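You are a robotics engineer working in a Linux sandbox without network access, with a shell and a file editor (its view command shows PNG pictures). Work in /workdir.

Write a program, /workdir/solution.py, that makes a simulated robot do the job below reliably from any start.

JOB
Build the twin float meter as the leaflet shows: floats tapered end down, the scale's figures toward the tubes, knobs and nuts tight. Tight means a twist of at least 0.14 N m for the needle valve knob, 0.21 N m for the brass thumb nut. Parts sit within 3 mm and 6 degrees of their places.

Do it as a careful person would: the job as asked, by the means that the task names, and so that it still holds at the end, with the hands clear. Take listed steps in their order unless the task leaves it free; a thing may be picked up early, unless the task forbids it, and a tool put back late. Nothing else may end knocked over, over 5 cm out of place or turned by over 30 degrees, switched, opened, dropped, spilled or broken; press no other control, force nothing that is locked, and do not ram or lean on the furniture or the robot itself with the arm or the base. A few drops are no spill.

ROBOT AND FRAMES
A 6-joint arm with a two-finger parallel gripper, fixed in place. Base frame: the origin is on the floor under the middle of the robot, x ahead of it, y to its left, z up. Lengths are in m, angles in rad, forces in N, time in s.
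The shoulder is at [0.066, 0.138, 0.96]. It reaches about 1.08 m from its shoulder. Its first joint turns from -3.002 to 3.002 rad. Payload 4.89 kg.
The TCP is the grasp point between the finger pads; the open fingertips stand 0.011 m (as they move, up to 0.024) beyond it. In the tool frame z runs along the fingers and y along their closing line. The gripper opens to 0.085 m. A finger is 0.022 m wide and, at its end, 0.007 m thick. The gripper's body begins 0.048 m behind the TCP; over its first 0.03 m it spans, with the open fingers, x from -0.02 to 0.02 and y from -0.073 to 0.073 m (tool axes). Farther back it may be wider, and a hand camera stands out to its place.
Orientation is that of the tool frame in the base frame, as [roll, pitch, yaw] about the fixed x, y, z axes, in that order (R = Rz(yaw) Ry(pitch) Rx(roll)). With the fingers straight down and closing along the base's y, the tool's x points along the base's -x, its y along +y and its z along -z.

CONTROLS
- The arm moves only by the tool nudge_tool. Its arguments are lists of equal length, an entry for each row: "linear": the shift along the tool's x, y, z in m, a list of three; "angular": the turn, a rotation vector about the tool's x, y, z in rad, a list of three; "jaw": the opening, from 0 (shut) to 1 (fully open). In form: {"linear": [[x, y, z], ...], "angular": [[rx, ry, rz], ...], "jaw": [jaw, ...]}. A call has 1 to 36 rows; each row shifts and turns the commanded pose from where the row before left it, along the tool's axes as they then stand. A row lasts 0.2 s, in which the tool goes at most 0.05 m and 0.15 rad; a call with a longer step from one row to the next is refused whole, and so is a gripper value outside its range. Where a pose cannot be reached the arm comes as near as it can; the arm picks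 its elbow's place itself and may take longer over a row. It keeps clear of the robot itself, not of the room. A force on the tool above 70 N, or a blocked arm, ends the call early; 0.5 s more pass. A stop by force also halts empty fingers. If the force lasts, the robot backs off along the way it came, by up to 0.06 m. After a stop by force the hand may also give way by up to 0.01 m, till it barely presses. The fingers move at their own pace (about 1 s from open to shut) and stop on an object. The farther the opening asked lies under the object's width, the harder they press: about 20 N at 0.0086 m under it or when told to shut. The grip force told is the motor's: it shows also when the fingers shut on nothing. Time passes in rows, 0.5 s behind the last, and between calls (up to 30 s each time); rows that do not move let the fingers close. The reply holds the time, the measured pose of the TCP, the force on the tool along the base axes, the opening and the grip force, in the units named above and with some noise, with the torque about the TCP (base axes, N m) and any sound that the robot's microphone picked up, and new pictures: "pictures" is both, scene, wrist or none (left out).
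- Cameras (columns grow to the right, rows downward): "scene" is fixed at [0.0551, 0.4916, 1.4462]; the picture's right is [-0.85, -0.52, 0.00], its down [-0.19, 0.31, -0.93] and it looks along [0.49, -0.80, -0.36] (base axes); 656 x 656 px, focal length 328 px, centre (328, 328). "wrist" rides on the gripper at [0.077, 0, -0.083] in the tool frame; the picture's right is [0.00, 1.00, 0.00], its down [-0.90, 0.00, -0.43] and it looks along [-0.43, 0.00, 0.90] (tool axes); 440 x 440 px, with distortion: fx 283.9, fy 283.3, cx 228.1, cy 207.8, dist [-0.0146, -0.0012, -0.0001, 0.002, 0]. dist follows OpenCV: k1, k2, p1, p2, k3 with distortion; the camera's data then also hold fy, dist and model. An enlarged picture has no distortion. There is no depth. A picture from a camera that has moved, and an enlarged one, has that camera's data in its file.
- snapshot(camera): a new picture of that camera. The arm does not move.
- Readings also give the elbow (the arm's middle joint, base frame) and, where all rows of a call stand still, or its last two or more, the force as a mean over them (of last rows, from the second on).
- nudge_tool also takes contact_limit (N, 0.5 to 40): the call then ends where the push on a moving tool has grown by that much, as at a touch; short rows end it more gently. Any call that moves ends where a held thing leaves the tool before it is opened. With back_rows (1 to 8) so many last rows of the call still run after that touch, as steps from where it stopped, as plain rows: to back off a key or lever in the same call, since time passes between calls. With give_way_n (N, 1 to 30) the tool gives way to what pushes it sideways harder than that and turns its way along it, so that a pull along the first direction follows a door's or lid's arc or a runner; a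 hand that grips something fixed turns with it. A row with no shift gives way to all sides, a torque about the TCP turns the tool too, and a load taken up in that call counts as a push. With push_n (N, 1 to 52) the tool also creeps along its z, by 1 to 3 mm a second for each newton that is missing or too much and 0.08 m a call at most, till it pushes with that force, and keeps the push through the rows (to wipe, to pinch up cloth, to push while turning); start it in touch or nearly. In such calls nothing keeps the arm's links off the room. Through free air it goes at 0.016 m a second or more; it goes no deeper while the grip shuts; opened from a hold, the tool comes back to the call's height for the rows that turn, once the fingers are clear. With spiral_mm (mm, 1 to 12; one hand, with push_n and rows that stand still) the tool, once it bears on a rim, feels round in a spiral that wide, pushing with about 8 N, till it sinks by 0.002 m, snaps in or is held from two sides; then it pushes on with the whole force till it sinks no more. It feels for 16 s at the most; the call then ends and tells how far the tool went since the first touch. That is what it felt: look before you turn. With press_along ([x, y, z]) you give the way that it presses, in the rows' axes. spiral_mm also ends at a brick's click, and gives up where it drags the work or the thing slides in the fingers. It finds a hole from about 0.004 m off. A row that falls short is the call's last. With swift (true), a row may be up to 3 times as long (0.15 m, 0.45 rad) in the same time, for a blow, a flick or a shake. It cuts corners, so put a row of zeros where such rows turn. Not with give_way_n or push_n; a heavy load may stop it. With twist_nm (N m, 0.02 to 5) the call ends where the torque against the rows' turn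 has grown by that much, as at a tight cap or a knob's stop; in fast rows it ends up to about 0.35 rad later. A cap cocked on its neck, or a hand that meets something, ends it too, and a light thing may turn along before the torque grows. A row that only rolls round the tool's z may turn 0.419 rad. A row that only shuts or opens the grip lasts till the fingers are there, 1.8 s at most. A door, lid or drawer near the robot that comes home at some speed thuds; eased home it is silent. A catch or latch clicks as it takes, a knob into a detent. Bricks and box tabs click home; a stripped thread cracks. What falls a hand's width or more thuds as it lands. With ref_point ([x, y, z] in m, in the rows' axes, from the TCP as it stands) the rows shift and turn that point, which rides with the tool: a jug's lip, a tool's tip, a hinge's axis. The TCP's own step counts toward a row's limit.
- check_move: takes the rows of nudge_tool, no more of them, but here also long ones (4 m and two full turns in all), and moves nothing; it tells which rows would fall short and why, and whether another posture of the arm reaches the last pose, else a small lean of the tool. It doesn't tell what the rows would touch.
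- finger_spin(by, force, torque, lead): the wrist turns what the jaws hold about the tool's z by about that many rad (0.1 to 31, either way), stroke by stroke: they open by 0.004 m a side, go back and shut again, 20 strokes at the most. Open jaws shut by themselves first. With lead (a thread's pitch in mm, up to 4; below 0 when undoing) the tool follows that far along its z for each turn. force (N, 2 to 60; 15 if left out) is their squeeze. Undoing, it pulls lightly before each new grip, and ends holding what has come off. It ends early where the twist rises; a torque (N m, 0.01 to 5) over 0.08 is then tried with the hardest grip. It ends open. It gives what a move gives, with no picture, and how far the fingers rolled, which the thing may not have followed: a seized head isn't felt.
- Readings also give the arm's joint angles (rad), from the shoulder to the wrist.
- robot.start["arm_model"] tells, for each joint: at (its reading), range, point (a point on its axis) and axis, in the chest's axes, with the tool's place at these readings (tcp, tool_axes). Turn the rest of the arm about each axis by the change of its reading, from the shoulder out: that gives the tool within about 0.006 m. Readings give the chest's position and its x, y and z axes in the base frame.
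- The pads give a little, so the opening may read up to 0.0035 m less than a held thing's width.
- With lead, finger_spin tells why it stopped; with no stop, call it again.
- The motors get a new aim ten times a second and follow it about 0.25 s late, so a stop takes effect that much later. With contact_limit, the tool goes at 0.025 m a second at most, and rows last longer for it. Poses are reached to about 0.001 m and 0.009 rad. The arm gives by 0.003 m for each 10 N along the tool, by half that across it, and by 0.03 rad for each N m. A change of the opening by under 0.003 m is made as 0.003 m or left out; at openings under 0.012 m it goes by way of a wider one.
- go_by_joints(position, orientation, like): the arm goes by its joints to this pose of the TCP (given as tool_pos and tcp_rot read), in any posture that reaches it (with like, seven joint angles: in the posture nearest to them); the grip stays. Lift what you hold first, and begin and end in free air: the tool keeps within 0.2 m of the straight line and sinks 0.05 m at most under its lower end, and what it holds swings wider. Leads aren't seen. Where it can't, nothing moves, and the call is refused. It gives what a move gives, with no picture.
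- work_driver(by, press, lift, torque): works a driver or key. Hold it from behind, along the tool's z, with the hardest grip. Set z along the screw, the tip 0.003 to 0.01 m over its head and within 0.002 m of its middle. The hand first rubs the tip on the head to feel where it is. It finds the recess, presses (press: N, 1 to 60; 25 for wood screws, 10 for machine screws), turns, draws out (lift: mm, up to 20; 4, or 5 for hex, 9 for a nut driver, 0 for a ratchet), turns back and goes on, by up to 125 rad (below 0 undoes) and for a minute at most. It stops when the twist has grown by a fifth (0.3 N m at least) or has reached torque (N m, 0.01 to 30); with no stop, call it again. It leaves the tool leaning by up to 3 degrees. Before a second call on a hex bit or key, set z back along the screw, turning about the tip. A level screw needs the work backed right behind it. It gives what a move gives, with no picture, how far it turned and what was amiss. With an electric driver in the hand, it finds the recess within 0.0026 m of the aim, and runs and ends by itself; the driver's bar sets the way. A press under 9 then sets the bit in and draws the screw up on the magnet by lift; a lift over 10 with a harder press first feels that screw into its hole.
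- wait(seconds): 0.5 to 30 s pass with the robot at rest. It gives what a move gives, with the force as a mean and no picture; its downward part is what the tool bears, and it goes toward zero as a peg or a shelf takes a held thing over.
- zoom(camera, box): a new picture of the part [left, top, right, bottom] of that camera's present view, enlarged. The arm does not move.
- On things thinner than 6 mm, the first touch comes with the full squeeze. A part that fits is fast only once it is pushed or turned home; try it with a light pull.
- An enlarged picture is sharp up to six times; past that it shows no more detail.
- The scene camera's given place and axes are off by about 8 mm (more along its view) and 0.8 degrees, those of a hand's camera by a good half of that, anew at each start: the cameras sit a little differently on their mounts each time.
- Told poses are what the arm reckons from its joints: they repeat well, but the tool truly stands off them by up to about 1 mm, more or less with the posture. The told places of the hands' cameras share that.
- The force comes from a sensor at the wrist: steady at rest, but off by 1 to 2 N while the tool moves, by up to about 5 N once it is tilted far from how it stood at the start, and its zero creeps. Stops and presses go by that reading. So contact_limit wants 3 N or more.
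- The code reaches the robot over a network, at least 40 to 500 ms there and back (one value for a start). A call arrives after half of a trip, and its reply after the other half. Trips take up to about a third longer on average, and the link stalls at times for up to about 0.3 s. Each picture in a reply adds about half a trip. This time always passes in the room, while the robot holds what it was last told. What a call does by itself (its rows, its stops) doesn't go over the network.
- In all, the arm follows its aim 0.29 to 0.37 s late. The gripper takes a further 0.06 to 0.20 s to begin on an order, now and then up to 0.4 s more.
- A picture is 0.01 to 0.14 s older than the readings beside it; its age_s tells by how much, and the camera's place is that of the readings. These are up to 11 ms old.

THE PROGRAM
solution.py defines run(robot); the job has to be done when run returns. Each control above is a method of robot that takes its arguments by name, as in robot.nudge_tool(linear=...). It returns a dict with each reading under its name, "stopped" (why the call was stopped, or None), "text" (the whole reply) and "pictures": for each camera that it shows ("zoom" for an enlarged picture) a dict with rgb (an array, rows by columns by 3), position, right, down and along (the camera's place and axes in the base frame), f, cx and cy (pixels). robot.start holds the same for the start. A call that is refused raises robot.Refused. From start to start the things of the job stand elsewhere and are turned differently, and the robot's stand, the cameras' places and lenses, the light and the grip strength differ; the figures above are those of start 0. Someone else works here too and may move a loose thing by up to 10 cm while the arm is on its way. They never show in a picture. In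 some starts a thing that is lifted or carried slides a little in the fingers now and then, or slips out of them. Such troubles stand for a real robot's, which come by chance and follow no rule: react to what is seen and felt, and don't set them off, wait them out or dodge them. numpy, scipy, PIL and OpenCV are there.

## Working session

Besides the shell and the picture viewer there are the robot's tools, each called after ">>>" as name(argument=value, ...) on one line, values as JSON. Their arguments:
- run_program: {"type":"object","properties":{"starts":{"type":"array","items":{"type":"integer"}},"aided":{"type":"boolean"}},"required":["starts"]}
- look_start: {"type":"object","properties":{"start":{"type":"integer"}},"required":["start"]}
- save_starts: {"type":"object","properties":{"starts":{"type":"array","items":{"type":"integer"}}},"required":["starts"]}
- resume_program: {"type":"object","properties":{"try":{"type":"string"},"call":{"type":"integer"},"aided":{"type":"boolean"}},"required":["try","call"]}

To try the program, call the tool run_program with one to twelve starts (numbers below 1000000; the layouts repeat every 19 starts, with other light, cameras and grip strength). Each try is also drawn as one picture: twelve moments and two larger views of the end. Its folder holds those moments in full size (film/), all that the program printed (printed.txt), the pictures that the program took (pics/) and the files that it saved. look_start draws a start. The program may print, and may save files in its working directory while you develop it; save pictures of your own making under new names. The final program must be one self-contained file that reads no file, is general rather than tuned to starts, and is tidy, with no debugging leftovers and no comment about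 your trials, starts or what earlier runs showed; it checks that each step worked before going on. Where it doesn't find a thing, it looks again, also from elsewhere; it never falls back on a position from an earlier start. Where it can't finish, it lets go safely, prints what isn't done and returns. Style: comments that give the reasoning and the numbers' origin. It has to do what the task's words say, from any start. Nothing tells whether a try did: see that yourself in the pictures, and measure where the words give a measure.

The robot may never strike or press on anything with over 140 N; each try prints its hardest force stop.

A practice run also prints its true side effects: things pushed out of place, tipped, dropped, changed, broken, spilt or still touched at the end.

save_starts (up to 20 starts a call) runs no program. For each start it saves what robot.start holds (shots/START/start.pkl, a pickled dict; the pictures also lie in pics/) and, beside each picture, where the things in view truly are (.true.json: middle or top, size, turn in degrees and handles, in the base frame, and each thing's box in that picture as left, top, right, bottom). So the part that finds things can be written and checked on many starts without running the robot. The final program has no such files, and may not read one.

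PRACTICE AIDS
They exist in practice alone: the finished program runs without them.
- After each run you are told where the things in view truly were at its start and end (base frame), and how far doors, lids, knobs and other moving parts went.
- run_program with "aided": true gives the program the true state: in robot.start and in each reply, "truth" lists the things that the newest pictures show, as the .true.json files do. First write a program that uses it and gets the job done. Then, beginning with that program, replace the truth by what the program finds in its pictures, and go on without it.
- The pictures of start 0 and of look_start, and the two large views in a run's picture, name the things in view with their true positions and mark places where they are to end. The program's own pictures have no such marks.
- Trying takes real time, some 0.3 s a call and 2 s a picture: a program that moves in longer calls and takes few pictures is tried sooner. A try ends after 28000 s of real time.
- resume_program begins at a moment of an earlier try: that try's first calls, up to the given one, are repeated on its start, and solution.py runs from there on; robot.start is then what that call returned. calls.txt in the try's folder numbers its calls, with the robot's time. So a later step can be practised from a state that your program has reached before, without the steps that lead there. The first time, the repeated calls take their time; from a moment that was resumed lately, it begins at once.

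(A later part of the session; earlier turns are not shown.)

>>> run_program(starts=[10,11,12,13,14,15,16,17,18], aided=true)

```text
start 10: the program ran to its end; ended at 118 s after 95 calls; force stops 0; side effects: none; picture: runs/008_start10/film.png
truly, at the start (base frame, m): wide tube bush middle [0.65, -0.091, 0.753], turned -177.0 degrees; wide sight tube middle [0.762, -0.269, 0.794], turned -171.0 degrees; wide float middle [0.692, -0.148, 0.755], turned -137.0 degrees; wide float stop middle [0.928, -0.202, 0.75], turned 120.0 degrees; narrow tube bush middle [0.769, -0.189, 0.753], turned -151.0 degrees; narrow sight tube middle [0.792, -0.227, 0.794], turned -128.0 degrees; narrow float middle [0.618, -0.152, 0.75], turned 65.0 degrees; narrow float stop middle [0.809, -0.075, 0.754], turned -59.0 degrees; scale plate middle [0.455, -0.65, 0.796], turned -139.0 degrees; splash guard middle [0.418, -0.607, 0.796], turned -139.0 degrees; head block middle [0.342, -0.549, 0.752], turned 164.0 degrees; brass thumb nut middle [0.388, -0.429, 0.751], turned 104.0 degrees; float meter base middle [0.598, -0.407, 0.832], turned -135.0 degrees; tube parts tray middle [0.75, -0.144, 0.748], turned -128.0 degrees; float meter leaflet middle [0.839, -0.497, 0.873], turned -141.0 degrees; frame parts tray middle [0.386, -0.571, 0.75], turned -139.0 degrees
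truly, at the end (base frame, m): wide tube bush middle [0.65, -0.091, 0.753], turned -177.0 degrees; wide sight tube middle [0.762, -0.269, 0.794], turned -171.0 degrees; wide float middle [0.692, -0.148, 0.755], turned -137.0 degrees; wide float stop middle [0.928, -0.202, 0.75], turned 120.0 degrees; narrow tube bush middle [0.769, -0.189, 0.753], turned -151.0 degrees; narrow sight tube middle [0.792, -0.227, 0.794], turned -128.0 degrees; narrow float stop middle [0.809, -0.075, 0.754], turned -59.0 degrees; scale plate middle [0.455, -0.65, 0.796], turned -139.0 degrees; splash guard middle [0.418, -0.607, 0.796], turned -139.0 degrees; head block middle [0.342, -0.549, 0.752], turned 164.0 degrees; needle valve knob middle [0.25, -0.622, 0.755], turned 19.0 degrees; brass thumb nut middle [0.255, -0.471, 0.748], turned -135.0 degrees; needle valve knob middle [0.309, -0.651, 0.759], turned 38.0 degrees; brass thumb nut middle [0.388, -0.429, 0.751], turned 104.0 degrees; frame parts tray middle [0.386, -0.571, 0.75], turned -139.0 degrees

start 11: the program ran to its end; ended at 114 s after 95 calls; force stops 0; side effects: none; picture: runs/008_start11/film.png
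truly, at the start (base frame, m): wide tube bush middle [0.688, -0.165, 0.753], turned -119.0 degrees; wide sight tube middle [0.734, -0.12, 0.794], turned 122.0 degrees; wide float middle [0.693, -0.277, 0.755], turned 49.0 degrees; wide float stop middle [0.883, -0.2, 0.75], turned -58.0 degrees; narrow tube bush middle [0.786, -0.213, 0.753], turned -30.0 degrees; narrow sight tube middle [0.771, -0.344, 0.794], turned -135.0 degrees; narrow float middle [0.797, -0.261, 0.75], turned -108.0 degrees; narrow float stop middle [0.634, -0.346, 0.75], turned -77.0 degrees; scale plate middle [0.456, -0.71, 0.796], turned -138.0 degrees; splash guard middle [0.419, -0.668, 0.796], turned -138.0 degrees; head block middle [0.338, -0.633, 0.752], turned 40.0 degrees; needle valve knob middle [0.517, -0.657, 0.759], turned -145.0 degrees; brass thumb nut middle [0.297, -0.742, 0.748], turned 59.0 degrees; needle valve knob middle [0.464, -0.549, 0.759], turned -63.0 degrees; brass thumb nut middle [0.514, -0.565, 0.748], turned 67.0 degrees; frame parts tray middle [0.387, -0.632, 0.75], turned -138.0 degrees
truly, at the end (base frame, m): wide tube bush middle [0.688, -0.165, 0.753], turned -119.0 degrees; wide sight tube middle [0.734, -0.12, 0.794], turned 122.0 degrees; wide float middle [0.693, -0.277, 0.755], turned 49.0 degrees; wide float stop middle [0.883, -0.2, 0.75], turned -58.0 degrees; narrow tube bush middle [0.786, -0.213, 0.753], turned -30.0 degrees; narrow sight tube middle [0.771, -0.344, 0.794], turned -135.0 degrees; narrow float middle [0.797, -0.261, 0.75], turned -108.0 degrees; narrow float stop middle [0.634, -0.346, 0.75], turned -77.0 degrees; scale plate middle [0.456, -0.71, 0.796], turned -138.0 degrees; splash guard middle [0.419, -0.668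, 0.796], turned -138.0 degrees; head block middle [0.338, -0.633, 0.752], turned 40.0 degrees; needle valve knob middle [0.517, -0.657, 0.759], turned -145.0 degrees; brass thumb nut middle [0.297, -0.742, 0.748], turned 59.0 degrees; needle valve knob middle [0.464, -0.549, 0.759], turned -63.0 degrees; brass thumb nut middle [0.514, -0.565, 0.748], turned 67.0 degrees; frame parts tray middle [0.387, -0.632, 0.75], turned -138.0 degrees

start 12: the program ran to its end; ended at 91 s after 95 calls; force stops 0; side effects: none; picture: runs/008_start12/film.png
truly, at the start (base frame, m): wide tube bush middle [0.987, -0.146, 0.753], turned 128.0 degrees; wide sight tube middle [0.95, -0.197, 0.794], turned 105.0 degrees; wide float middle [0.837, -0.178, 0.755], turned 65.0 degrees; wide float stop middle [0.8, -0.063, 0.75], turned -39.0 degrees; narrow tube bush middle [0.884, -0.24, 0.753], turned 53.0 degrees; narrow sight tube middle [0.938, -0.261, 0.794], turned -133.0 degrees; narrow float middle [0.879, -0.159, 0.755], turned -95.0 degrees; narrow float stop middle [0.927, -0.32, 0.754], turned -94.0 degrees; scale plate middle [0.625, -0.623, 0.796], turned -128.0 degrees; splash guard middle [0.581, -0.589, 0.796], turned -128.0 degrees; head block middle [0.49, -0.574, 0.752], turned -37.0 degrees; needle valve knob middle [0.433, -0.658, 0.753], turned -43.0 degrees; brass thumb nut middle [0.544, -0.42, 0.752], turned 129.0 degrees; needle valve knob middle [0.378, -0.549, 0.755], turned -153.0 degrees; brass thumb nut middle [0.491, -0.396, 0.75], turned -169.0 degrees; float meter base middle [0.739, -0.407, 0.832], turned -135.0 degrees
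truly, at the end (base frame, m): wide tube bush middle [0.987, -0.146, 0.753], turned 128.0 degrees; wide sight tube middle [0.95, -0.197, 0.794], turned 105.0 degrees; wide float middle [0.837, -0.178, 0.755], turned 65.0 degrees; wide float stop middle [0.8, -0.063, 0.75], turned -39.0 degrees; narrow tube bush middle [0.884, -0.24, 0.753], turned 53.0 degrees; narrow sight tube middle [0.938, -0.261, 0.794], turned -133.0 degrees; scale plate middle [0.625, -0.623, 0.796], turned -128.0 degrees; splash guard middle [0.581, -0.589, 0.796], turned -128.0 degrees; head block middle [0.49, -0.574, 0.752], turned -37.0 degrees; needle valve knob middle [0.433, -0.658, 0.753], turned -43.0 degrees; brass thumb nut middle [0.544, -0.42, 0.752], turned 129.0 degrees; needle valve knob middle [0.378, -0.549, 0.755], turned -153.0 degrees; brass thumb nut middle [0.491, -0.396, 0.75], turned -169.0 degrees; frame parts tray middle [0.543, -0.56, 0.75], turned -128.0 degrees

start 13: the program ran to its end; ended at 104 s after 95 calls; force stops 0; side effects: none; picture: runs/008_start13/film.png
truly, at the start (base frame, m): wide tube bush middle [0.749, -0.28, 0.753], turned 145.0 degrees; wide sight tube middle [0.797, -0.187, 0.794], turned 0.0 degrees; wide float middle [0.867, -0.156, 0.755], turned -4.0 degrees; wide float stop middle [0.741, -0.375, 0.754], turned 110.0 degrees; narrow tube bush middle [0.95, -0.209, 0.749], turned 42.0 degrees; narrow sight tube middle [0.788, -0.313, 0.794], turned -147.0 degrees; narrow float stop middle [0.652, -0.222, 0.754], turned 137.0 degrees; scale plate middle [0.496, -0.688, 0.796], turned -135.0 degrees; splash guard middle [0.456, -0.648, 0.796], turned -135.0 degrees; head block middle [0.437, -0.586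, 0.752], turned -160.0 degrees; needle valve knob middle [0.217, -0.58, 0.755], turned -22.0 degrees; brass thumb nut middle [0.434, -0.759, 0.751], turned 23.0 degrees; needle valve knob middle [0.358, -0.486, 0.755], turned -52.0 degrees; brass thumb nut middle [0.558, -0.616, 0.751], turned 113.0 degrees; frame parts tray middle [0.422, -0.614, 0.75], turned -135.0 degrees; float meter base middle [0.633, -0.442, 0.832], turned -135.0 degrees
truly, at the end (base frame, m): wide tube bush middle [0.749, -0.28, 0.753], turned 145.0 degrees; wide sight tube middle [0.797, -0.187, 0.794], turned 0.0 degrees; wide float middle [0.867, -0.156, 0.755], turned -4.0 degrees; wide float stop middle [0.741, -0.375, 0.754], turned 110.0 degrees; narrow tube bush middle [0.95, -0.209, 0.749], turned 42.0 degrees; narrow sight tube middle [0.788, -0.313, 0.794], turned -147.0 degrees; narrow float stop middle [0.652, -0.222, 0.754], turned 137.0 degrees; scale plate middle [0.496, -0.688, 0.796], turned -135.0 degrees; splash guard middle [0.456, -0.648, 0.796], turned -135.0 degrees; head block middle [0.437, -0.586, 0.752], turned -160.0 degrees; needle valve knob middle [0.217, -0.58, 0.755], turned -22.0 degrees; brass thumb nut middle [0.434, -0.759, 0.751], turned 23.0 degrees; needle valve knob middle [0.358, -0.486, 0.755], turned -52.0 degrees; brass thumb nut middle [0.558, -0.616, 0.751], turned 113.0 degrees; frame parts tray middle [0.422, -0.614, 0.75], turned -135.0 degrees

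start 14: the program ran to its end; ended at 97 s after 95 calls; force stops 0; side effects: none; picture: runs/008_start14/film.png
truly, at the start (base frame, m): wide tube bush middle [0.812, -0.118, 0.753], turned -102.0 degrees; wide sight tube middle [0.805, -0.2, 0.794], turned -12.0 degrees; wide float middle [0.864, -0.1, 0.755], turned -45.0 degrees; wide float stop middle [0.863, -0.267, 0.754], turned 156.0 degrees; narrow tube bush middle [0.991, -0.115, 0.753], turned -107.0 degrees; narrow sight tube middle [0.875, -0.207, 0.794], turned -132.0 degrees; narrow float middle [0.751, -0.155, 0.755], turned -13.0 degrees; narrow float stop middle [0.714, -0.012, 0.75], turned 70.0 degrees; scale plate middle [0.527, -0.578, 0.796], turned -140.0 degrees; splash guard middle [0.491, -0.536, 0.796], turned -140.0 degrees; head block middle [0.47, -0.454, 0.752], turned -141.0 degrees; needle valve knob middle [0.489, -0.323, 0.755], turned -31.0 degrees; brass thumb nut middle [0.404, -0.394, 0.752], turned 137.0 degrees; needle valve knob middle [0.396, -0.552, 0.759], turned 141.0 degrees; brass thumb nut middle [0.468, -0.63, 0.751], turned -147.0 degrees; float meter base middle [0.668, -0.336, 0.832], turned -135.0 degrees
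truly, at the end (base frame, m): wide tube bush middle [0.812, -0.118, 0.753], turned -102.0 degrees; wide sight tube middle [0.805, -0.2, 0.794], turned -12.0 degrees; wide float middle [0.864, -0.1, 0.755], turned -45.0 degrees; wide float stop middle [0.863, -0.267, 0.754], turned 156.0 degrees; narrow tube bush middle [0.991, -0.115, 0.753], turned -107.0 degrees; narrow sight tube middle [0.875, -0.207, 0.794], turned -132.0 degrees; narrow float stop middle [0.714, -0.012, 0.75], turned 70.0 degrees; scale plate middle [0.527, -0.578, 0.796], turned -140.0 degrees; splash guard middle [0.491, -0.536, 0.796], turned -140.0 degrees; head block middle [0.47, -0.454, 0.752], turned -141.0 degrees; needle valve knob middle [0.489, -0.323, 0.755], turned -31.0 degrees; brass thumb nut middle [0.404, -0.394, 0.752], turned 137.0 degrees; needle valve knob middle [0.396, -0.552, 0.759], turned 141.0 degrees; brass thumb nut middle [0.468, -0.63, 0.751], turned -147.0 degrees; frame parts tray middle [0.46, -0.499, 0.75], turned -140.0 degrees

start 15: the program ran to its end; ended at 95 s after 95 calls; force stops 0; side effects: none; picture: runs/008_start15/film.png
truly, at the start (base frame, m): wide tube bush middle [0.786, -0.257, 0.753], turned 22.0 degrees; wide sight tube middle [0.884, -0.19, 0.794], turned -31.0 degrees; wide float middle [0.928, -0.273, 0.751], turned -159.0 degrees; wide float stop middle [0.861, -0.291, 0.754], turned 42.0 degrees; narrow tube bush middle [0.713, -0.31, 0.753], turned -41.0 degrees; narrow sight tube middle [0.807, -0.309, 0.794], turned -135.0 degrees; narrow float middle [0.754, -0.324, 0.755], turned 67.0 degrees; narrow float stop middle [0.829, -0.076, 0.75], turned -168.0 degrees; scale plate middle [0.504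, -0.658, 0.796], turned -129.0 degrees; splash guard middle [0.461, -0.622, 0.796], turned -129.0 degrees; head block middle [0.343, -0.578, 0.752], turned 86.0 degrees; needle valve knob middle [0.368, -0.475, 0.759], turned -44.0 degrees; brass thumb nut middle [0.301, -0.666, 0.75], turned -154.0 degrees; needle valve knob middle [0.417, -0.742, 0.759], turned -156.0 degrees; brass thumb nut middle [0.376, -0.69, 0.751], turned 21.0 degrees
truly, at the end (base frame, m): wide tube bush middle [0.786, -0.257, 0.753], turned 22.0 degrees; wide sight tube middle [0.884, -0.19, 0.794], turned -31.0 degrees; wide float middle [0.928, -0.273, 0.751], turned -159.0 degrees; wide float stop middle [0.861, -0.291, 0.754], turned 42.0 degrees; narrow tube bush middle [0.713, -0.31, 0.753], turned -41.0 degrees; narrow sight tube middle [0.807, -0.309, 0.794], turned -135.0 degrees; narrow float middle [0.754, -0.324, 0.755], turned 67.0 degrees; narrow float stop middle [0.829, -0.076, 0.75], turned -168.0 degrees; scale plate middle [0.504, -0.658, 0.796], turned -129.0 degrees; splash guard middle [0.461, -0.622, 0.796], turned -129.0 degrees; head block middle [0.343, -0.578, 0.752], turned 86.0 degrees; needle valve knob middle [0.368, -0.475, 0.759], turned -44.0 degrees; brass thumb nut middle [0.301, -0.666, 0.75], turned -154.0 degrees; needle valve knob middle [0.417, -0.742, 0.759], turned -156.0 degrees; brass thumb nut middle [0.376, -0.69, 0.751], turned 21.0 degrees; frame parts tray middle [0.423, -0.592, 0.75], turned -129.0 degrees

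start 16: the program ran to its end; ended at 104 s after 95 calls; force stops 0; side effects: none; picture: runs/008_start16/film.png
truly, at the start (base frame, m): wide tube bush middle [0.638, -0.103, 0.753], turned -120.0 degrees; wide sight tube middle [0.571, -0.145, 0.794], turned -88.0 degrees; wide float middle [0.741, 0.012, 0.751], turned 3.0 degrees; wide float stop middle [0.677, -0.244, 0.754], turned -41.0 degrees; narrow tube bush middle [0.672, -0.166, 0.753], turned 105.0 degrees; narrow sight tube middle [0.74, -0.255, 0.794], turned -134.0 degrees; narrow float middle [0.837, -0.159, 0.755], turned -10.0 degrees; narrow float stop middle [0.684, -0.3, 0.754], turned 96.0 degrees; scale plate middle [0.407, -0.637, 0.796], turned -138.0 degrees; splash guard middle [0.37, -0.595, 0.796], turned -138.0 degrees; head block middle [0.281, -0.557, 0.752], turned 26.0 degrees; needle valve knob middle [0.392, -0.492, 0.759], turned -68.0 degrees; needle valve knob middle [0.278, -0.373, 0.755], turned 174.0 degrees; brass thumb nut middle [0.255, -0.484, 0.751], turned 19.0 degrees; float meter base middle [0.562, -0.371, 0.832], turned -135.0 degrees
truly, at the end (base frame, m): wide tube bush middle [0.638, -0.103, 0.753], turned -120.0 degrees; wide sight tube middle [0.571, -0.145, 0.794], turned -88.0 degrees; wide float middle [0.741, 0.012, 0.751], turned 3.0 degrees; wide float stop middle [0.677, -0.244, 0.754], turned -41.0 degrees; narrow tube bush middle [0.672, -0.166, 0.753], turned 105.0 degrees; narrow sight tube middle [0.74, -0.255, 0.794], turned -134.0 degrees; narrow float stop middle [0.684, -0.3, 0.754], turned 96.0 degrees; scale plate middle [0.407, -0.637, 0.796], turned -138.0 degrees; splash guard middle [0.37, -0.595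, 0.796], turned -138.0 degrees; head block middle [0.281, -0.557, 0.752], turned 26.0 degrees; needle valve knob middle [0.392, -0.492, 0.759], turned -68.0 degrees; brass thumb nut middle [0.299, -0.659, 0.751], turned 153.0 degrees; needle valve knob middle [0.278, -0.373, 0.755], turned 174.0 degrees; brass thumb nut middle [0.255, -0.484, 0.751], turned 19.0 degrees; frame parts tray middle [0.338, -0.559, 0.75], turned -138.0 degrees; float meter base middle [0.562, -0.371, 0.832], turned -135.0 degrees

start 17: the program ran to its end; ended at 133 s after 95 calls; force stops 0; side effects: none; picture: runs/008_start17/film.png
truly, at the start (base frame, m): wide tube bush middle [0.83, 0.013, 0.753], turned -43.0 degrees; wide sight tube middle [0.861, -0.124, 0.794], turned 56.0 degrees; wide float middle [0.607, -0.044, 0.751], turned 6.0 degrees; wide float stop middle [0.931, -0.044, 0.751], turned 40.0 degrees; narrow tube bush middle [0.831, -0.227, 0.749], turned -62.0 degrees; narrow sight tube middle [0.807, -0.168, 0.794], turned -135.0 degrees; narrow float stop middle [0.768, -0.217, 0.754], turned -16.0 degrees; scale plate middle [0.498, -0.548, 0.796], turned -138.0 degrees; splash guard middle [0.461, -0.506, 0.796], turned -138.0 degrees; head block middle [0.422, -0.435, 0.752], turned -132.0 degrees; needle valve knob middle [0.313, -0.337, 0.755], turned 154.0 degrees; brass thumb nut middle [0.368, -0.562, 0.751], turned -111.0 degrees; needle valve knob middle [0.412, -0.258, 0.755], turned -9.0 degrees; brass thumb nut middle [0.216, -0.445, 0.748], turned -126.0 degrees; tube parts tray middle [0.776, -0.08, 0.748], turned -135.0 degrees
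truly, at the end (base frame, m): wide tube bush middle [0.83, 0.013, 0.753], turned -43.0 degrees; wide sight tube middle [0.861, -0.124, 0.794], turned 56.0 degrees; wide float middle [0.607, -0.044, 0.751], turned 6.0 degrees; wide float stop middle [0.931, -0.044, 0.751], turned 40.0 degrees; narrow tube bush middle [0.831, -0.227, 0.749], turned -62.0 degrees; narrow sight tube middle [0.807, -0.168, 0.794], turned -135.0 degrees; narrow float stop middle [0.768, -0.217, 0.754], turned -16.0 degrees; scale plate middle [0.498, -0.548, 0.796], turned -138.0 degrees; splash guard middle [0.461, -0.506, 0.796], turned -138.0 degrees; head block middle [0.422, -0.435, 0.752], turned -132.0 degrees; needle valve knob middle [0.313, -0.337, 0.755], turned 154.0 degrees; brass thumb nut middle [0.368, -0.562, 0.751], turned -111.0 degrees; needle valve knob middle [0.412, -0.258, 0.755], turned -9.0 degrees; brass thumb nut middle [0.216, -0.445, 0.748], turned -126.0 degrees; frame parts tray middle [0.429, -0.47, 0.75], turned -138.0 degrees

start 18: the program ran to its end; ended at 120 s after 95 calls; force stops 0; side effects: none; picture: runs/008_start18/film.png
truly, at the start (base frame, m): wide tube bush middle [0.685, -0.358, 0.753], turned 140.0 degrees; wide sight tube middle [0.768, -0.306, 0.794], turned 25.0 degrees; wide float middle [0.631, -0.24, 0.755], turned -168.0 degrees; wide float stop middle [0.674, -0.051, 0.75], turned 90.0 degrees; narrow tube bush middle [0.753, -0.164, 0.753], turned 154.0 degrees; narrow sight tube middle [0.735, -0.342, 0.794], turned -140.0 degrees; narrow float middle [0.55, -0.182, 0.751], turned 158.0 degrees; narrow float stop middle [0.691, -0.172, 0.754], turned 41.0 degrees; scale plate middle [0.415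, -0.658, 0.796], turned -135.0 degrees; splash guard middle [0.375, -0.619, 0.796], turned -135.0 degrees; head block middle [0.329, -0.572, 0.752], turned -135.0 degrees; needle valve knob middle [0.249, -0.509, 0.759], turned -153.0 degrees; brass thumb nut middle [0.193, -0.578, 0.751], turned -4.0 degrees; needle valve knob middle [0.3, -0.421, 0.755], turned -71.0 degrees; brass thumb nut middle [0.455, -0.545, 0.751], turned -92.0 degrees; float meter base middle [0.562, -0.442, 0.832], turned -135.0 degrees
truly, at the end (base frame, m): wide tube bush middle [0.685, -0.358, 0.753], turned 140.0 degrees; wide sight tube middle [0.768, -0.306, 0.794], turned 25.0 degrees; narrow sight tube middle [0.735, -0.342, 0.794], turned -140.0 degrees; scale plate middle [0.415, -0.658, 0.796], turned -135.0 degrees; splash guard middle [0.375, -0.619, 0.796], turned -135.0 degrees; head block middle [0.329, -0.572, 0.752], turned -135.0 degrees; needle valve knob middle [0.249, -0.509, 0.759], turned -153.0 degrees; brass thumb nut middle [0.193, -0.578, 0.751], turned -4.0 degrees; needle valve knob middle [0.3, -0.421, 0.755], turned -71.0 degrees; brass thumb nut middle [0.455, -0.545, 0.751], turned -92.0 degrees; frame parts tray middle [0.342, -0.585, 0.75], turned -135.0 degrees; float meter base middle [0.562, -0.442, 0.832], turned -135.0 degrees
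```

```bash
cd /workdir; mkdir -p data; for s in $(seq 0 18); do D=$(ls -d runs/00[78]_start$s|tail -1); cp $D/log1.pkl data/c$s.pkl; done; python3 - <<'EOF'
import pickle,numpy as np
from collections import defaultdict
rng=defaultdict(list)
for s in range(19):
    log,T=pickle.load(open(f'data/c{s}.pkl','rb'))
    b=[t for t in T if 'base' in t['name']][0];B=np.array(b['centre']);y=np.radians(b['yaw']);X=np.array([np.cos(y),np.sin(y),0]);Y=np.array([-X[1],X[0],0])
    o=f"{s} n={len(T)} base {B[:2]} {b['yaw']}"
    for t in T:
        d=np.array(t['centre'])-B;rng[t['name']].append([d@X,d@Y,(t['yaw']-b['yaw']+180)%360-180,np.hypot(t['centre'][0]-0.06,t['centre'][1])])
        if t['tilt']>0:o+=f" | {t['name'].split()[0][0]}{t['name'].split()[-1]} {t['tilt']} ({d@X:.2f},{d@Y:.2f})"
    print(o)
for k,v in rng.items():
    v=np.array(v);print(f"{k:22s}",len(v),v.min(0).round(3),v.max(0).round(3))
EOF
```

```text
0 n=18 base [ 0.597 -0.477] -135.0 | bnut 6 (0.35,-0.09)
1 n=19 base [ 0.597 -0.336] -135.0 | bnut 22 (0.12,-0.17)
2 n=18 base [ 0.527 -0.336] -135.0 | bnut 22 (0.31,-0.19) | nknob 90 (0.39,-0.01)
3 n=19 base [ 0.527 -0.336] -135.0 | nstop 57 (-0.38,0.04) | nknob 56 (0.18,0.10)
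4 n=18 base [ 0.739 -0.407] -135.0 | nstop 90 (-0.10,0.04)
5 n=19 base [ 0.598 -0.265] -135.0 | bnut 6 (0.15,-0.09) | bnut 17 (0.26,0.09)
6 n=18 base [ 0.668 -0.477] -135.0 | bnut 20 (0.39,-0.02)
7 n=18 base [ 0.562 -0.442] -135.0 | nknob 56 (0.11,-0.10) | bnut 26 (0.21,-0.19) | bnut 7 (0.18,0.07)
8 n=19 base [ 0.285 -0.66 ] -180.0 | bnut 21 (0.25,0.08) | bnut 21 (0.31,-0.20)
9 n=18 base [ 0.668 -0.407] -135.0 | bnut 6 (0.24,-0.19)
10 n=19 base [ 0.598 -0.407] -135.0 | nfloat 89 (-0.19,-0.17)
11 n=19 base [ 0.598 -0.477] -135.0 | nfloat 89 (-0.29,-0.01)
12 n=18 base [ 0.739 -0.407] -135.0 | nknob 90 (0.39,-0.04) | bnut 7 (0.15,-0.13) | bnut 20 (0.17,-0.18)
13 n=19 base [ 0.633 -0.442] -135.0
14 n=18 base [ 0.668 -0.336] -135.0 | bnut 6 (0.23,-0.15)
15 n=19 base [ 0.633 -0.442] -135.0 | bnut 22 (0.39,-0.08) | nknob 11 (0.36,0.06)
16 n=18 base [ 0.562 -0.371] -135.0
17 n=18 base [ 0.633 -0.301] -135.0 | wstop 10 (-0.39,0.03)
18 n=18 base [ 0.562 -0.442] -135.0
tube parts tray        19 [ -0.293  -0.078 -12.      0.6  ] [-0.24  -0.023 11.     0.862]
float meter base       19 [0.    0.    0.    0.575] [0.    0.    0.    0.792]
wide tube bush         19 [  -0.392   -0.187 -144.       0.587] [-1.38e-01  5.20e-02  1.57e+02  9.38e-01]
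wide sight tube        19 [  -0.397   -0.202 -169.       0.531] [-1.66e-01  9.00e-02  1.60e+02  9.42e-01]
wide float             19 [  -0.397   -0.2   -176.       0.549] [-1.17e-01  8.90e-02  1.41e+02  9.10e-01]
wide float stop        19 [  -0.397   -0.201 -180.       0.439] [-1.14e-01  8.90e-02  1.77e+02  9.62e-01]
narrow tube bush       19 [  -0.394   -0.2   -172.       0.546] [-1.50e-01  9.10e-02  1.77e+02  9.38e-01]
narrow sight tube      19 [-2.68e-01  9.00e-03 -1.20e+01  6.48e-01] [-0.193  0.06  11.     0.916]
narrow float           19 [  -0.397   -0.192 -160.       0.523] [-1.24e-01  8.50e-02  1.76e+02  9.44e-01]
narrow float stop      19 [  -0.397   -0.197 -155.       0.609] [-1.03e-01  7.10e-02  1.76e+02  9.24e-01]
scale plate            19 [ 0.233  0.016 -8.     0.619] [ 0.298  0.089 16.     0.87 ]
splash guard           19 [ 0.24  -0.04  -8.     0.565] [ 0.294  0.033 16.     0.816]
head block             19 [ 1.88e-01 -1.09e-01 -1.51e+02  4.92e-01] [ 3.30e-01 -3.30e-02  1.75e+02  7.53e-01]
needle valve knob      38 [ 1.10e-01 -2.01e-01 -1.78e+02  3.85e-01] [3.98e-01 9.70e-02 1.73e+02 8.24e-01]
brass thumb nut        38 [ 1.17e-01 -2.00e-01 -1.66e+02  3.81e-01] [4.00e-01 8.80e-02 1.74e+02 8.78e-01]
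frame parts tray       19 [ 0.241 -0.088 -8.     0.517] [ 2.99e-01 -1.50e-02  1.60e+01  7.70e-01]
float meter leaflet    8 [-0.107  0.226 -6.     0.816] [0.042 0.253 4.    0.983]
```

```bash
cd /workdir
cat > dev/p1_geom.py <<'EOF'
import cv2
import numpy as np
from scipy.spatial.transform import Rotation

MM = 0.001
EX, EY, EZ = np.eye(3)


# ------------------------------------------------------------------ geometry

def unit(v):
    v = np.asarray(v, float)
    return v / np.maximum(np.linalg.norm(v, axis=-1, keepdims=True), 1e-12)


def turn(vector):
    """The rotation matrix of a rotation vector."""
    return cv2.Rodrigues(np.asarray(vector, float))[0]


def turn_vector(R):
    return Rotation.from_matrix(R).as_rotvec()


def swing(a, b):
    """The rotation vector of the shortest turn that takes direction a to b."""
    axis = np.cross(a, b)
    if np.linalg.norm(axis) < 1e-9:
        axis = np.cross(a, EX if abs(a[0]) < 0.9 else EY)
    return unit(axis) * angle(a, b)


def angle(a, b):
    return float(np.arctan2(np.linalg.norm(np.cross(a, b)), np.dot(a, b)))


def heading(azimuth):
    return np.array([np.cos(azimuth), np.sin(azimuth), 0.0])


def wrap(a):
    return (a + np.pi) % (2 * np.pi) - np.pi


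class Pose:
    """A rigid placement: pose(points) takes points from its own frame to the outer one."""

    def __init__(self, p=(0, 0, 0), R=None):
        self.p = np.array(p, float)
        self.R = np.eye(3) if R is None else np.array(R, float)

    def __call__(self, points):
        return np.asarray(points, float) @ self.R.T + self.p

    def __matmul__(self, other):
        return Pose(self(other.p), self.R @ other.R)

    def local(self, points):
        return (np.asarray(points, float) - self.p) @ self.R

    def inverse(self):
        return Pose(-self.p @ self.R, self.R.T)

    def shifted(self, by):
        return Pose(self.p + by, self.R)

    def turned(self, vector, about):
        R = turn(vector)
        return Pose(about + R @ (self.p - about), R @ self.R)

    @property
    def axis(self):
        return self.R[:, 2]

    @property
    def yaw(self):
        return float(np.arctan2(self.R[1, 0], self.R[0, 0]))


def level_pose(p, yaw=0.0):
    return Pose(p, turn(yaw * EZ))


# -------------------------------------------------------------------- shapes
# A shape tells the signed distance of points to its surface (for clearances and for what hides
# what) and its contour as seen from an eye (for fitting it to pictures). Sizes are given in mm.

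STEP_EDGE, DARK_LINE = 0, 1


class Contour:
    """Points on visible edges, with the edges' directions and their kind."""

    def __init__(self, points, tangents, kinds=STEP_EDGE):
        self.points = np.asarray(points, float).reshape(-1, 3)
        self.tangents = np.broadcast_to(tangents, self.points.shape)
        self.kinds = np.broadcast_to(kinds, len(self.points))

    def __getitem__(self, keep):
        return Contour(self.points[keep], self.tangents[keep], self.kinds[keep])

    def placed(self, pose):
        return Contour(pose(self.points), self.tangents @ pose.R.T, self.kinds)

    @staticmethod
    def join(pieces):
        return Contour(*(np.concatenate([getattr(c, name) for c in pieces])
                         for name in ("points", "tangents", "kinds")))


def segment(a, b, count):
    a, b = np.array(a, float), np.array(b, float)
    return Contour((a + np.outer((np.arange(count) + 0.5) / count, b - a)) * MM, unit(b - a))


def circle(x, y, z, radius, count=36, kind=STEP_EDGE):
    t = (np.arange(count) + 0.5) * 2 * np.pi / count
    c, s, o = np.cos(t), np.sin(t), np.zeros(count)
    return Contour((np.c_[c, s, o] * radius + [x, y, z]) * MM, np.c_[-s, c, o], kind)


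def rectangle(x, y, z, half_x, half_y, counts, corner=2.0):
    """A level rectangle's sides, without its rounded corners."""
    sides = []
    for s in (-1, 1):
        sides.append(segment((x - half_x + corner, y + s * half_y, z),
                             (x + half_x - corner, y + s * half_y, z), counts[0]))
        sides.append(segment((x + s * half_x, y - half_y + corner, z),
                             (x + s * half_x, y + half_y - corner, z), counts[1]))
    return Contour.join(sides)


def flanks(eye, x, y, low, high, count):
    """The two outline edges of an upright cone frustum; low and high are (radius, height)."""
    towards = np.arctan2(eye[1] / MM - y, eye[0] / MM - x)
    reach = max(np.hypot(eye[0] / MM - x, eye[1] / MM - y), 1e-6)
    slope = (high[0] - low[0]) / (high[1] - low[1])
    spread = np.arccos(np.clip((low[0] + slope * (eye[2] / MM - low[1])) / reach, -1, 1))
    return Contour.join([segment(heading(a) * low[0] + [x, y, low[1]],
                                 heading(a) * high[0] + [x, y, high[1]], count)
                         for a in (towards - spread, towards + spread)])


class Box:
    def __init__(self, xs, ys, zs):
        self.low, self.high = np.array([xs, ys, zs], float).T * MM

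    def distance(self, points):
        out = np.maximum(self.low - points, points - self.high)
        return np.linalg.norm(np.maximum(out, 0), axis=-1) + np.minimum(out.max(-1), 0)

    def corners(self):
        return np.array([[x, y, z] for x in (self.low[0], self.high[0])
                         for y in (self.low[1], self.high[1]) for z in (self.low[2], self.high[2])])


class Post:
    """An upright solid cylinder."""

    def __init__(self, x, y, radius, zs):
        self.middle, self.radius = np.array([x, y]) * MM, radius * MM
        self.low = np.array([x - radius, y - radius, zs[0]]) * MM
        self.high = np.array([x + radius, y + radius, zs[1]]) * MM

    def distance(self, points):
        side = np.hypot(points[..., 0] - self.middle[0], points[..., 1] - self.middle[1]) - self.radius
        end = np.maximum(self.low[2] - points[..., 2], points[..., 2] - self.high[2])
        return np.hypot(np.maximum(side, 0), np.maximum(end, 0)) + np.minimum(np.maximum(side, end), 0)


def blocked(points, eye, solid, pose=None, skin=0.15 * MM):
    """Which of the points are hidden from the eye by the solid, which stands at the pose."""
    if pose is not None:
        points, eye = pose.local(points), pose.local(eye)
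    ray = eye - points
    length = np.linalg.norm(ray, axis=1)
    ray = ray / length[:, None]
    with np.errstate(divide="ignore", invalid="ignore"):
        a, b = (solid.low - MM - points) / ray, (solid.high + MM - points) / ray
    enter = np.maximum(np.nanmax(np.minimum(a, b), 1), 0.4 * MM)
    leave = np.minimum(np.nanmin(np.maximum(a, b), 1), length)
    hidden = np.zeros(len(points), bool)
    near = np.flatnonzero(enter < leave)
    if len(near):
        # The steps are closest where the ray sets out, since a point's own body hides it there.
        t = enter[near, None] + (leave - enter)[near, None] * np.linspace(0, 1, 22) ** 1.5
        hidden[near] = (solid.distance(points[near, None] + t[..., None] * ray[near, None]) < -skin).any(1)
    return hidden


class Shape:
    """A thing made of simple solids, with the edges by which it is recognised."""

    def __init__(self, solids, edges, posts=()):
        self.solids, self.fixed_edges, self.posts = solids, edges, posts
        self.low = np.min([s.low for s in solids], 0)
        self.high = np.max([s.high for s in solids], 0)
        self.middle = (self.low + self.high) / 2
        self.size = float(np.linalg.norm(self.high - self.low))

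    def all_edges(self, eye):
        return Contour.join(self.fixed_edges + [flanks(eye, *post) for post in self.posts])

    def contour(self, eye):
        edges = self.all_edges(eye)
        hidden = np.zeros(len(edges.points), bool)
        for solid in self.solids:
            hidden |= blocked(edges.points, eye, solid)
        return edges[~hidden]


class Lathe:
    """A solid of revolution about z; its profile lists (radius, height) round the material."""
    CELL, MARGIN = 0.1, 3.0

    def __init__(self, profile):
        profile = np.array(profile, float)
        radius, height = profile.max(0)
        self.low = np.array([-radius, -radius, 0]) * MM
        self.high = np.array([radius, radius, height]) * MM
        # The distances are tabled over a section through the whole body, then halved at the axis.
        columns, rows = int((radius + self.MARGIN) / self.CELL), int((height + 2 * self.MARGIN) / self.CELL)
        section = np.zeros((rows, 2 * columns + 1), np.uint8)
        for side in (-1, 1):
            outline = np.c_[columns + side * profile[:, 0] / self.CELL, (profile[:, 1] + self.MARGIN) / self.CELL]
            cv2.fillPoly(section, [np.round(outline).astype(np.int32)], 1)
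        outside, inside = (cv2.distanceTransform(m, cv2.DIST_L2, 5) for m in (1 - section, section))
        self.table = ((outside - np.maximum(inside - 1, 0)) * self.CELL * MM)[:, columns:]

    def distance(self, points):
        r = np.hypot(points[..., 0], points[..., 1]) / (self.CELL * MM)
        z = (points[..., 2] / MM + self.MARGIN) / self.CELL
        column, row = np.minimum(r, self.table.shape[1] - 1), np.clip(z, 0, self.table.shape[0] - 1)
        beyond = np.hypot(r - column, z - row) * self.CELL * MM
        return self.table[np.rint(row).astype(int), np.rint(column).astype(int)] + beyond
EOF
cat > dev/p3_vision.py <<'EOF'


# ------------------------------------------------------------------ pictures

class View:
    """A picture without distortion, and where its camera stood.

    The camera's frame has x to the picture's right, y down and z along the view. `mount` holds
    how the camera truly sits against its told place; it is shared by all views of one camera.
    """

    def __init__(self, picture, mount):
        self.rgb, self.mount = picture["rgb"], mount
        self.f, self.centre = picture["f"], np.array([picture["cx"], picture["cy"]]) - 0.5
        u, _, vt = np.linalg.svd(np.c_[picture["right"], picture["down"], picture["along"]])
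        self.told = Pose(picture["position"], u @ vt)
        self.side = self.rgb.shape[0]
        # A root evens out the contrast between dark and bright parts of the picture.
        self.tone = cv2.GaussianBlur((self.rgb.astype(np.float32) / 255 + 0.03) ** 0.7, (0, 0), 0.8)
        self.covered = np.zeros(self.rgb.shape[:2], np.uint8)

    @property
    def camera(self):
        return self.told @ self.mount.error

    def project(self, points):
        q = self.camera.local(points)
        return self.centre + self.f * q[..., :2] / np.maximum(q[..., 2:], 0.005)

    def scale(self, point):
        """Pixels per metre at a point."""
        return self.f / max(self.camera.local(point)[2], 0.005)

    def rays(self, pixels):
        flat = (np.asarray(pixels, float) - self.centre) / self.f
        return unit(np.concatenate([flat, np.ones_like(flat[..., :1])], -1)) @ self.camera.R.T

    def on_plane(self, pixels, height):
        eye, rays = self.camera.p, self.rays(pixels)
        return eye + rays * (height - eye[2]) / np.minimum(rays[..., 2:], -0.02)

    def shows(self, points, border=2):
        """Which points fall inside the picture and aren't behind the gripper."""
        pixels = self.project(points)
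        inside = ((pixels > border) & (pixels < self.side - 1 - border)).all(-1)
        at = np.clip(np.rint(pixels), 0, self.side - 1).astype(int)
        return inside & (self.covered[at[..., 1], at[..., 0]] == 0)

    def sample(self, image, pixels):
        pixels = np.asarray(pixels, np.float32)
        return cv2.remap(image, pixels[..., 0], pixels[..., 1], cv2.INTER_LINEAR, borderMode=cv2.BORDER_REPLICATE)


class Mount:
    def __init__(self):
        self.error = Pose()


def seen_contour(view, shape, pose, others=()):
    """The shape's contour in the outer frame, less what the other (shape, pose) pairs hide."""
    eye = view.camera.p
    contour = shape.contour(pose.local(eye)).placed(pose)
    contour = contour[view.shows(contour.points)]
    for other, place in others:
        for solid in other.solids:
            contour = contour[~blocked(contour.points, eye, solid, place, skin=-0.5 * MM)]
    return contour


class Match:
    """For each point of a contour, the picture's edge that lies across it within reach (m)."""
    FAINT = 0.006  # tone per pixel: about twice what grain gives

    def __init__(self, view, contour, reach):
        self.view, self.points = view, contour.points
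        pixels = view.project(contour.points)
        along = unit(view.project(contour.points + 1e-4 * contour.tangents) - pixels)
        self.normals = np.c_[-along[:, 1], along[:, 0]]
        self.scale = view.scale(contour.points.mean(0))
        span = max(reach * self.scale, 2.0)
        steps = np.arange(-int(span) - 3, int(span) + 4)
        across = pixels[:, None] + steps[:, None] * self.normals[:, None]
        tone = sum(view.sample(view.tone, across + s * along[:, None]) for s in (-2, 0, 2)) / 3
        step = np.linalg.norm(tone[:, 3:-1] - tone[:, 1:-3], axis=2) / 2
        grey = tone.mean(2)
        line = (np.minimum(grey[:, :-4], grey[:, 4:]) - grey[:, 2:-2]) / 1.5
        response = np.where((contour.kinds == DARK_LINE)[:, None], line, step)
        left, middle, right = response[:, :-2], response[:, 1:-1], response[:, 2:]
        offsets = steps[3:-3]
        peak = (middle >= left) & (middle > right) & (middle > self.FAINT)
        merit = peak * np.maximum(middle, 0) ** 0.5 * np.exp(-(offsets / span) ** 2)
        rows, best = np.arange(len(pixels)), merit.argmax(1)
        a, b, c = left[rows, best], middle[rows, best], right[rows, best]
        found = merit[rows, best] > 0
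        self.offsets = found * (offsets[best] + np.clip(0.5 * (a - c) / np.minimum(a - 2 * b + c, -1e-9), -1, 1))
        self.strength = found * np.clip(b / (4 * self.FAINT), 0, 1)
        self.targets = pixels + self.offsets[:, None] * self.normals

    def weights(self, spread):
        """Weights that fade for edges farther off than the spread (m)."""
        return self.strength / (1 + (self.offsets / max(spread * self.scale, 0.6)) ** 2) ** 2

    def slopes(self, about):
        """How each offset (m) shrinks with a shift and a turn of the contour about a point."""
        camera = self.view.camera
        q = camera.local(self.points)
        n = self.normals
        push = np.c_[n, -(n * q[:, :2]).sum(1) / q[:, 2]] @ camera.R.T * (self.view.f / self.scale / q[:, 2:])
        return np.c_[push, np.cross(self.points - about, push)]
EOF
cat > dev/fitbase.py <<'EOF'
import pickle,sys
exec(open('dev/p1_geom.py').read());exec(open('dev/p3_vision.py').read())
from scipy.optimize import least_squares
names='top hx hy by sy sxw sxn rw rn s1 s2 sl sw px py pz pro pri rx rr rtop rtr'.split()
d0=np.array([38,67.3,53,-8,8,22,22,17.3,14.3,-18.4,34.5,41.2,2.4,34.5,-45.7,46,8,4.4,55,4,184,3.3])
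def base(d):
    g=dict(zip(names,d));globals().update(g)
    E=[rectangle(0,by,top,hx,hy,(24,20),4),circle(-sxw,sy,top,rw,32),circle(sxn,sy,top,rn,28)]
    E+=[rectangle(0,s,top,sl,sw,(16,2),1) for s in(s1,s2)]
    for s in(-1,1):E+=[circle(s*px,py,pz,pro,20),circle(s*px,py,pz,pri,14),circle(s*rx,sy,rtop,rtr,10)]
    return Shape([Box((-hx,hx),(by-hy,by+hy),(0,top))]+[Post(s*rx,sy,rr,(0,rtop)) for s in(-1,1)]+[Post(s*px,py,pro,(0,pz)) for s in(-1,1)],E,[(s*rx,sy,(rr,top+3),(rr,160),10) for s in(-1,1)])
D=[]
for s in range(19):
    log,T=pickle.load(open(f'data/c{s}.pkl','rb'));m=Mount()
    b=[t for t in T if 'base' in t['name']][0]
    V=[View(r['pictures']['zoom'],m) for tag,a,r in log if tag=='base']
    if s<2:
        for tag,a,r in log[2:6]:
            tool=Pose(a['tool_pos'],Rotation.from_euler('xyz',a['tcp_rot']).as_matrix());c=tool.inverse()@View(r['pictures']['zoom'],m).told;print(c.p.round(5),turn_vector(c.R).round(4),c.R[:,2].round(4))
    D.append(dict(m=m,V=V,pose=level_pose([*b['centre'][:2],0.74],np.radians(b['yaw'])),true=b))
def calib(e,sh,reaches,zprior=1e-3):
    for reach in reaches:
        H=np.diag([1e-3,1e-3,zprior,1e-6]+[1e-3]*3+[1e-4]*3);g=np.zeros(10);g[2]=zprior*(0.74-e['pose'].p[2]);sc=[]
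        for v in e['V']:
            M=Match(v,seen_contour(v,sh,e['pose']),reach);w=M.weights(reach/2);cam=v.camera
            Jb=M.slopes(e['pose'].p)[:,[0,1,2,5]];Jc=-M.slopes(cam.p);Jc=np.c_[Jc[:,:3]@cam.R,Jc[:,3:]@cam.R]
            J=np.c_[Jb,Jc];H+=J.T@(J*w[:,None]);g+=J.T@(w*M.offsets/M.scale);sc.append(M.weights(0.0004).mean())
        x=np.linalg.solve(H,g)
        e['pose']=e['pose'].turned(x[3]*EZ,e['pose'].p).shifted(x[:3]);e['m'].error=e['m'].error@Pose(x[4:7],turn(x[7:]))
    return sc
d=d0.copy()
for e in D: calib(e,base(d),[.01,.01,.01,.008,.008,.006,.006,.004,.004,.003,.002,.002],1e3)
for it in range(6):
    sh=base(d);shs=[base(d+0.05*np.eye(len(d))[k]) for k in range(len(d))]
    n=len(d);HH=np.eye(n)*1e-9;gg=np.zeros(n);reach=[.003,.002,.0015,.001,.0008,.0008][it]
    for e in D:
        calib(e,sh,[reach]*2,1e3)
        H=np.diag([0]*n+[1e-3,1e-3,1e3,1e-6]+[1e-3]*3+[1e-4]*3);g=np.zeros(n+10)
        for v in e['V']:
            cam=v.camera;eye=e['pose'].local(cam.p);C=sh.all_edges(eye);keep=v.shows(e['pose'](C.points))
            for so in sh.solids: keep&=~blocked(C.points,eye,so)
            M=Match(v,C[keep].placed(e['pose']),reach);w=M.weights(reach/2)
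            S=M.slopes(e['pose'].p);Jd=np.stack([(((q.all_edges(eye).points-C.points)[keep]@e['pose'].R.T)*S[:,:3]).sum(1)/0.05 for q in shs],1)
            Jc=-M.slopes(cam.p);J=np.c_[Jd,S[:,[0,1,2,5]],Jc[:,:3]@cam.R,Jc[:,3:]@cam.R];H+=J.T@(J*w[:,None]);g+=J.T@(w*M.offsets/M.scale)
        K=H[:n,n:]@np.linalg.inv(H[n:,n:]);HH+=H[:n,:n]-K@H[n:,:n];gg+=g[:n]-K@g[n:]
    for k in (3,20): HH[k,k]+=1e3   # block's y offset and the rods' height fix the frame
    d+=np.linalg.solve(HH,gg)
print(dict(zip(names,d.round(2).tolist())))
sh=base(d)
for s,e in enumerate(D):
    sc=calib(e,sh,[.001,.001,.0008,.0008],1e-3)
    print(s,'base err',((e['pose'].p-[*e['true']['centre'][:2],0.74])*1e3).round(1),round(np.degrees(wrap(e['pose'].yaw-np.radians(e['true']['yaw']))),2),'cam',(e['m'].error.p*1e3).round(1),np.degrees(turn_vector(e['m'].error.R)).round(2),np.round(sc,2))
pickle.dump([(e['m'].error.p,e['m'].error.R,e['pose'].p,e['pose'].R) for e in D],open('data/calib.pkl','wb'))
ims=[]
for v in D[3]['V'][:2]:
    im=cv2.resize(v.rgb,None,fx=2,fy=2,interpolation=cv2.INTER_CUBIC)
    for u in v.project(seen_contour(v,sh,D[3]['pose']).points): cv2.circle(im,tuple(np.rint(u*2+0.5).astype(int).tolist()),1,(255,0,0),-1)
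    ims.append(im)
cv2.imwrite('pics/a.png',np.hstack(ims)[...,::-1])
EOF
time python3 dev/fitbase.py
```

```text
[ 0.077    0.00043 -0.08362] [-0.3473 -0.3489  1.5438] [-0.4294 -0.0012  0.9031]
[ 0.07601  0.00021 -0.08326] [-0.3465 -0.3482  1.5436] [-0.4286 -0.0013  0.9035]
[ 0.07689  0.00026 -0.0834 ] [-0.3472 -0.3499  1.5425] [-0.4299 -0.0016  0.9029]
[ 0.07737  0.0004  -0.0834 ] [-0.3496 -0.3507  1.5434] [-4.318e-01 -9.000e-04  9.020e-01]
[ 0.07761 -0.0002  -0.08339] [-0.3492 -0.3497  1.5413] [-4.311e-01 -1.000e-04  9.023e-01]
[ 0.07681  0.00028 -0.08387] [-0.3469 -0.349   1.5403] [-4.293e-01 -8.000e-04  9.031e-01]
[ 7.732e-02 -5.000e-05 -8.363e-02] [-0.3498 -0.3492  1.5407] [-4.312e-01  7.000e-04  9.023e-01]
[ 0.07672 -0.00056 -0.08359] [-0.3508 -0.3492  1.5406] [-0.4317  0.0013  0.902 ]
{'top': 40.31, 'hx': 66.07, 'hy': 52.09, 'by': -8.0, 'sy': 7.95, 'sxw': 21.96, 'sxn': 21.96, 'rw': 17.03, 'rn': 14.01, 's1': -18.01, 's2': 34.0, 'sl': 40.34, 'sw': 2.26, 'px': 33.93, 'py': -44.97, 'pz': 49.41, 'pro': 7.86, 'pri': 4.28, 'rx': 53.98, 'rr': 3.94, 'rtop': 184.0, 'rtr': 3.01}
0 base err [ 0.5 -1.1  0.4] 0.05 cam [-2.6 -0.  -1.7] [-0.27  0.3   0.4 ] [0.8  0.79 0.82 0.82]
1 base err [-0.5  1.1  0.3] -0.63 cam [ 0.4 -2.9  4.7] [ 0.43 -0.59  0.28] [0.65 0.75 0.59 0.68]
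2 base err [ 0.5 -0.2  0.1] 0.25 cam [-0.3  0.6  8.3] [ 0.09  0.21 -0.31] [0.75 0.65 0.75 0.74]
3 base err [-0.4 -0.1 -0.1] -0.35 cam [0.3 7.5 3.5] [-0.45 -0.25  0.95] [0.74 0.84 0.84 0.83]
4 base err [-1.1  0.2 -0.7] -0.13 cam [ 1.8 -1.2  4.4] [-0.05  0.51 -0.07] [0.87 0.79 0.85 0.84]
5 base err [-1.1  0.5 -0. ] 0.25 cam [0.6 0.1 9. ] [0.   0.49 0.15] [0.78 0.74 0.61 0.75]
6 base err [1.  0.3 0.1] 0.13 cam [  0.1   1.2 -11.1] [ 0.02 -0.03 -0.17] [0.76 0.73 0.68 0.67]
7 base err [-0.2  0.6 -0.6] 0.16 cam [ 1.1  3.7 -1.5] [-0.21  0.59  0.19] [0.73 0.78 0.7  0.76]
8 base err [ 0.  -0.   0.2] 0.43 cam [ 0.7 -2.9  2.6] [ 0.16  0.29 -0.13] [0.75 0.79 0.87 0.73]
9 base err [ 0.7  0.7 -0.4] 0.35 cam [ 1.6  0.8 13.7] [-0.29  0.27  0.39] [0.67 0.76 0.67 0.77]
10 base err [-1.2  1.5 -0.5] -0.02 cam [0.2 2.2 9.4] [-0.15  0.23 -0.05] [0.77 0.71 0.68 0.67]
11 base err [-0.7  0.2  0.4] 0.05 cam [-3.2 -2.1  0.6] [-0.31 -0.1  -0.05] [0.78 0.78 0.78 0.75]
12 base err [-0.2  0.2  0.1] 0.34 cam [ 3.6 -1.2  1.3] [-0.47  0.04 -0.67] [0.74 0.79 0.88 0.75]
13 base err [-0.4 -0.7 -0.6] 1.57 cam [-2.3 18.9 -5. ] [ 4.58 -0.19 -1.13] [0.22 0.35 0.28 0.4 ]
14 base err [ 0.5 -0.1  1.1] -0.29 cam [ 6.4 -1.6  5.4] [-0.03  0.44 -0.14] [0.8  0.83 0.86 0.8 ]
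15 base err [-0.2 -0.9  1.3] 0.1 cam [ 4.2 -0.2 -4. ] [ 0.52 -0.29 -0.25] [0.81 0.71 0.71 0.79]
16 base err [ 0.7 -0.7 -0.5] -0.07 cam [ 0.5 -2.4  5.2] [ 0.13 -0.23  0.02] [0.76 0.75 0.72 0.77]
17 base err [-0.8 -0.4  0.3] -0.05 cam [0.2 2.3 0.4] [ 0.1  -0.47  0.12] [0.76 0.81 0.73 0.82]
18 base err [0.  0.6 0.1] 0.03 cam [-0.1  1.8 -0.3] [-0.42 -0.56 -0.32] [0.71 0.81 0.87 0.78]
real	0m13.337s
user	0m12.534s
sys	0m0.713s
```

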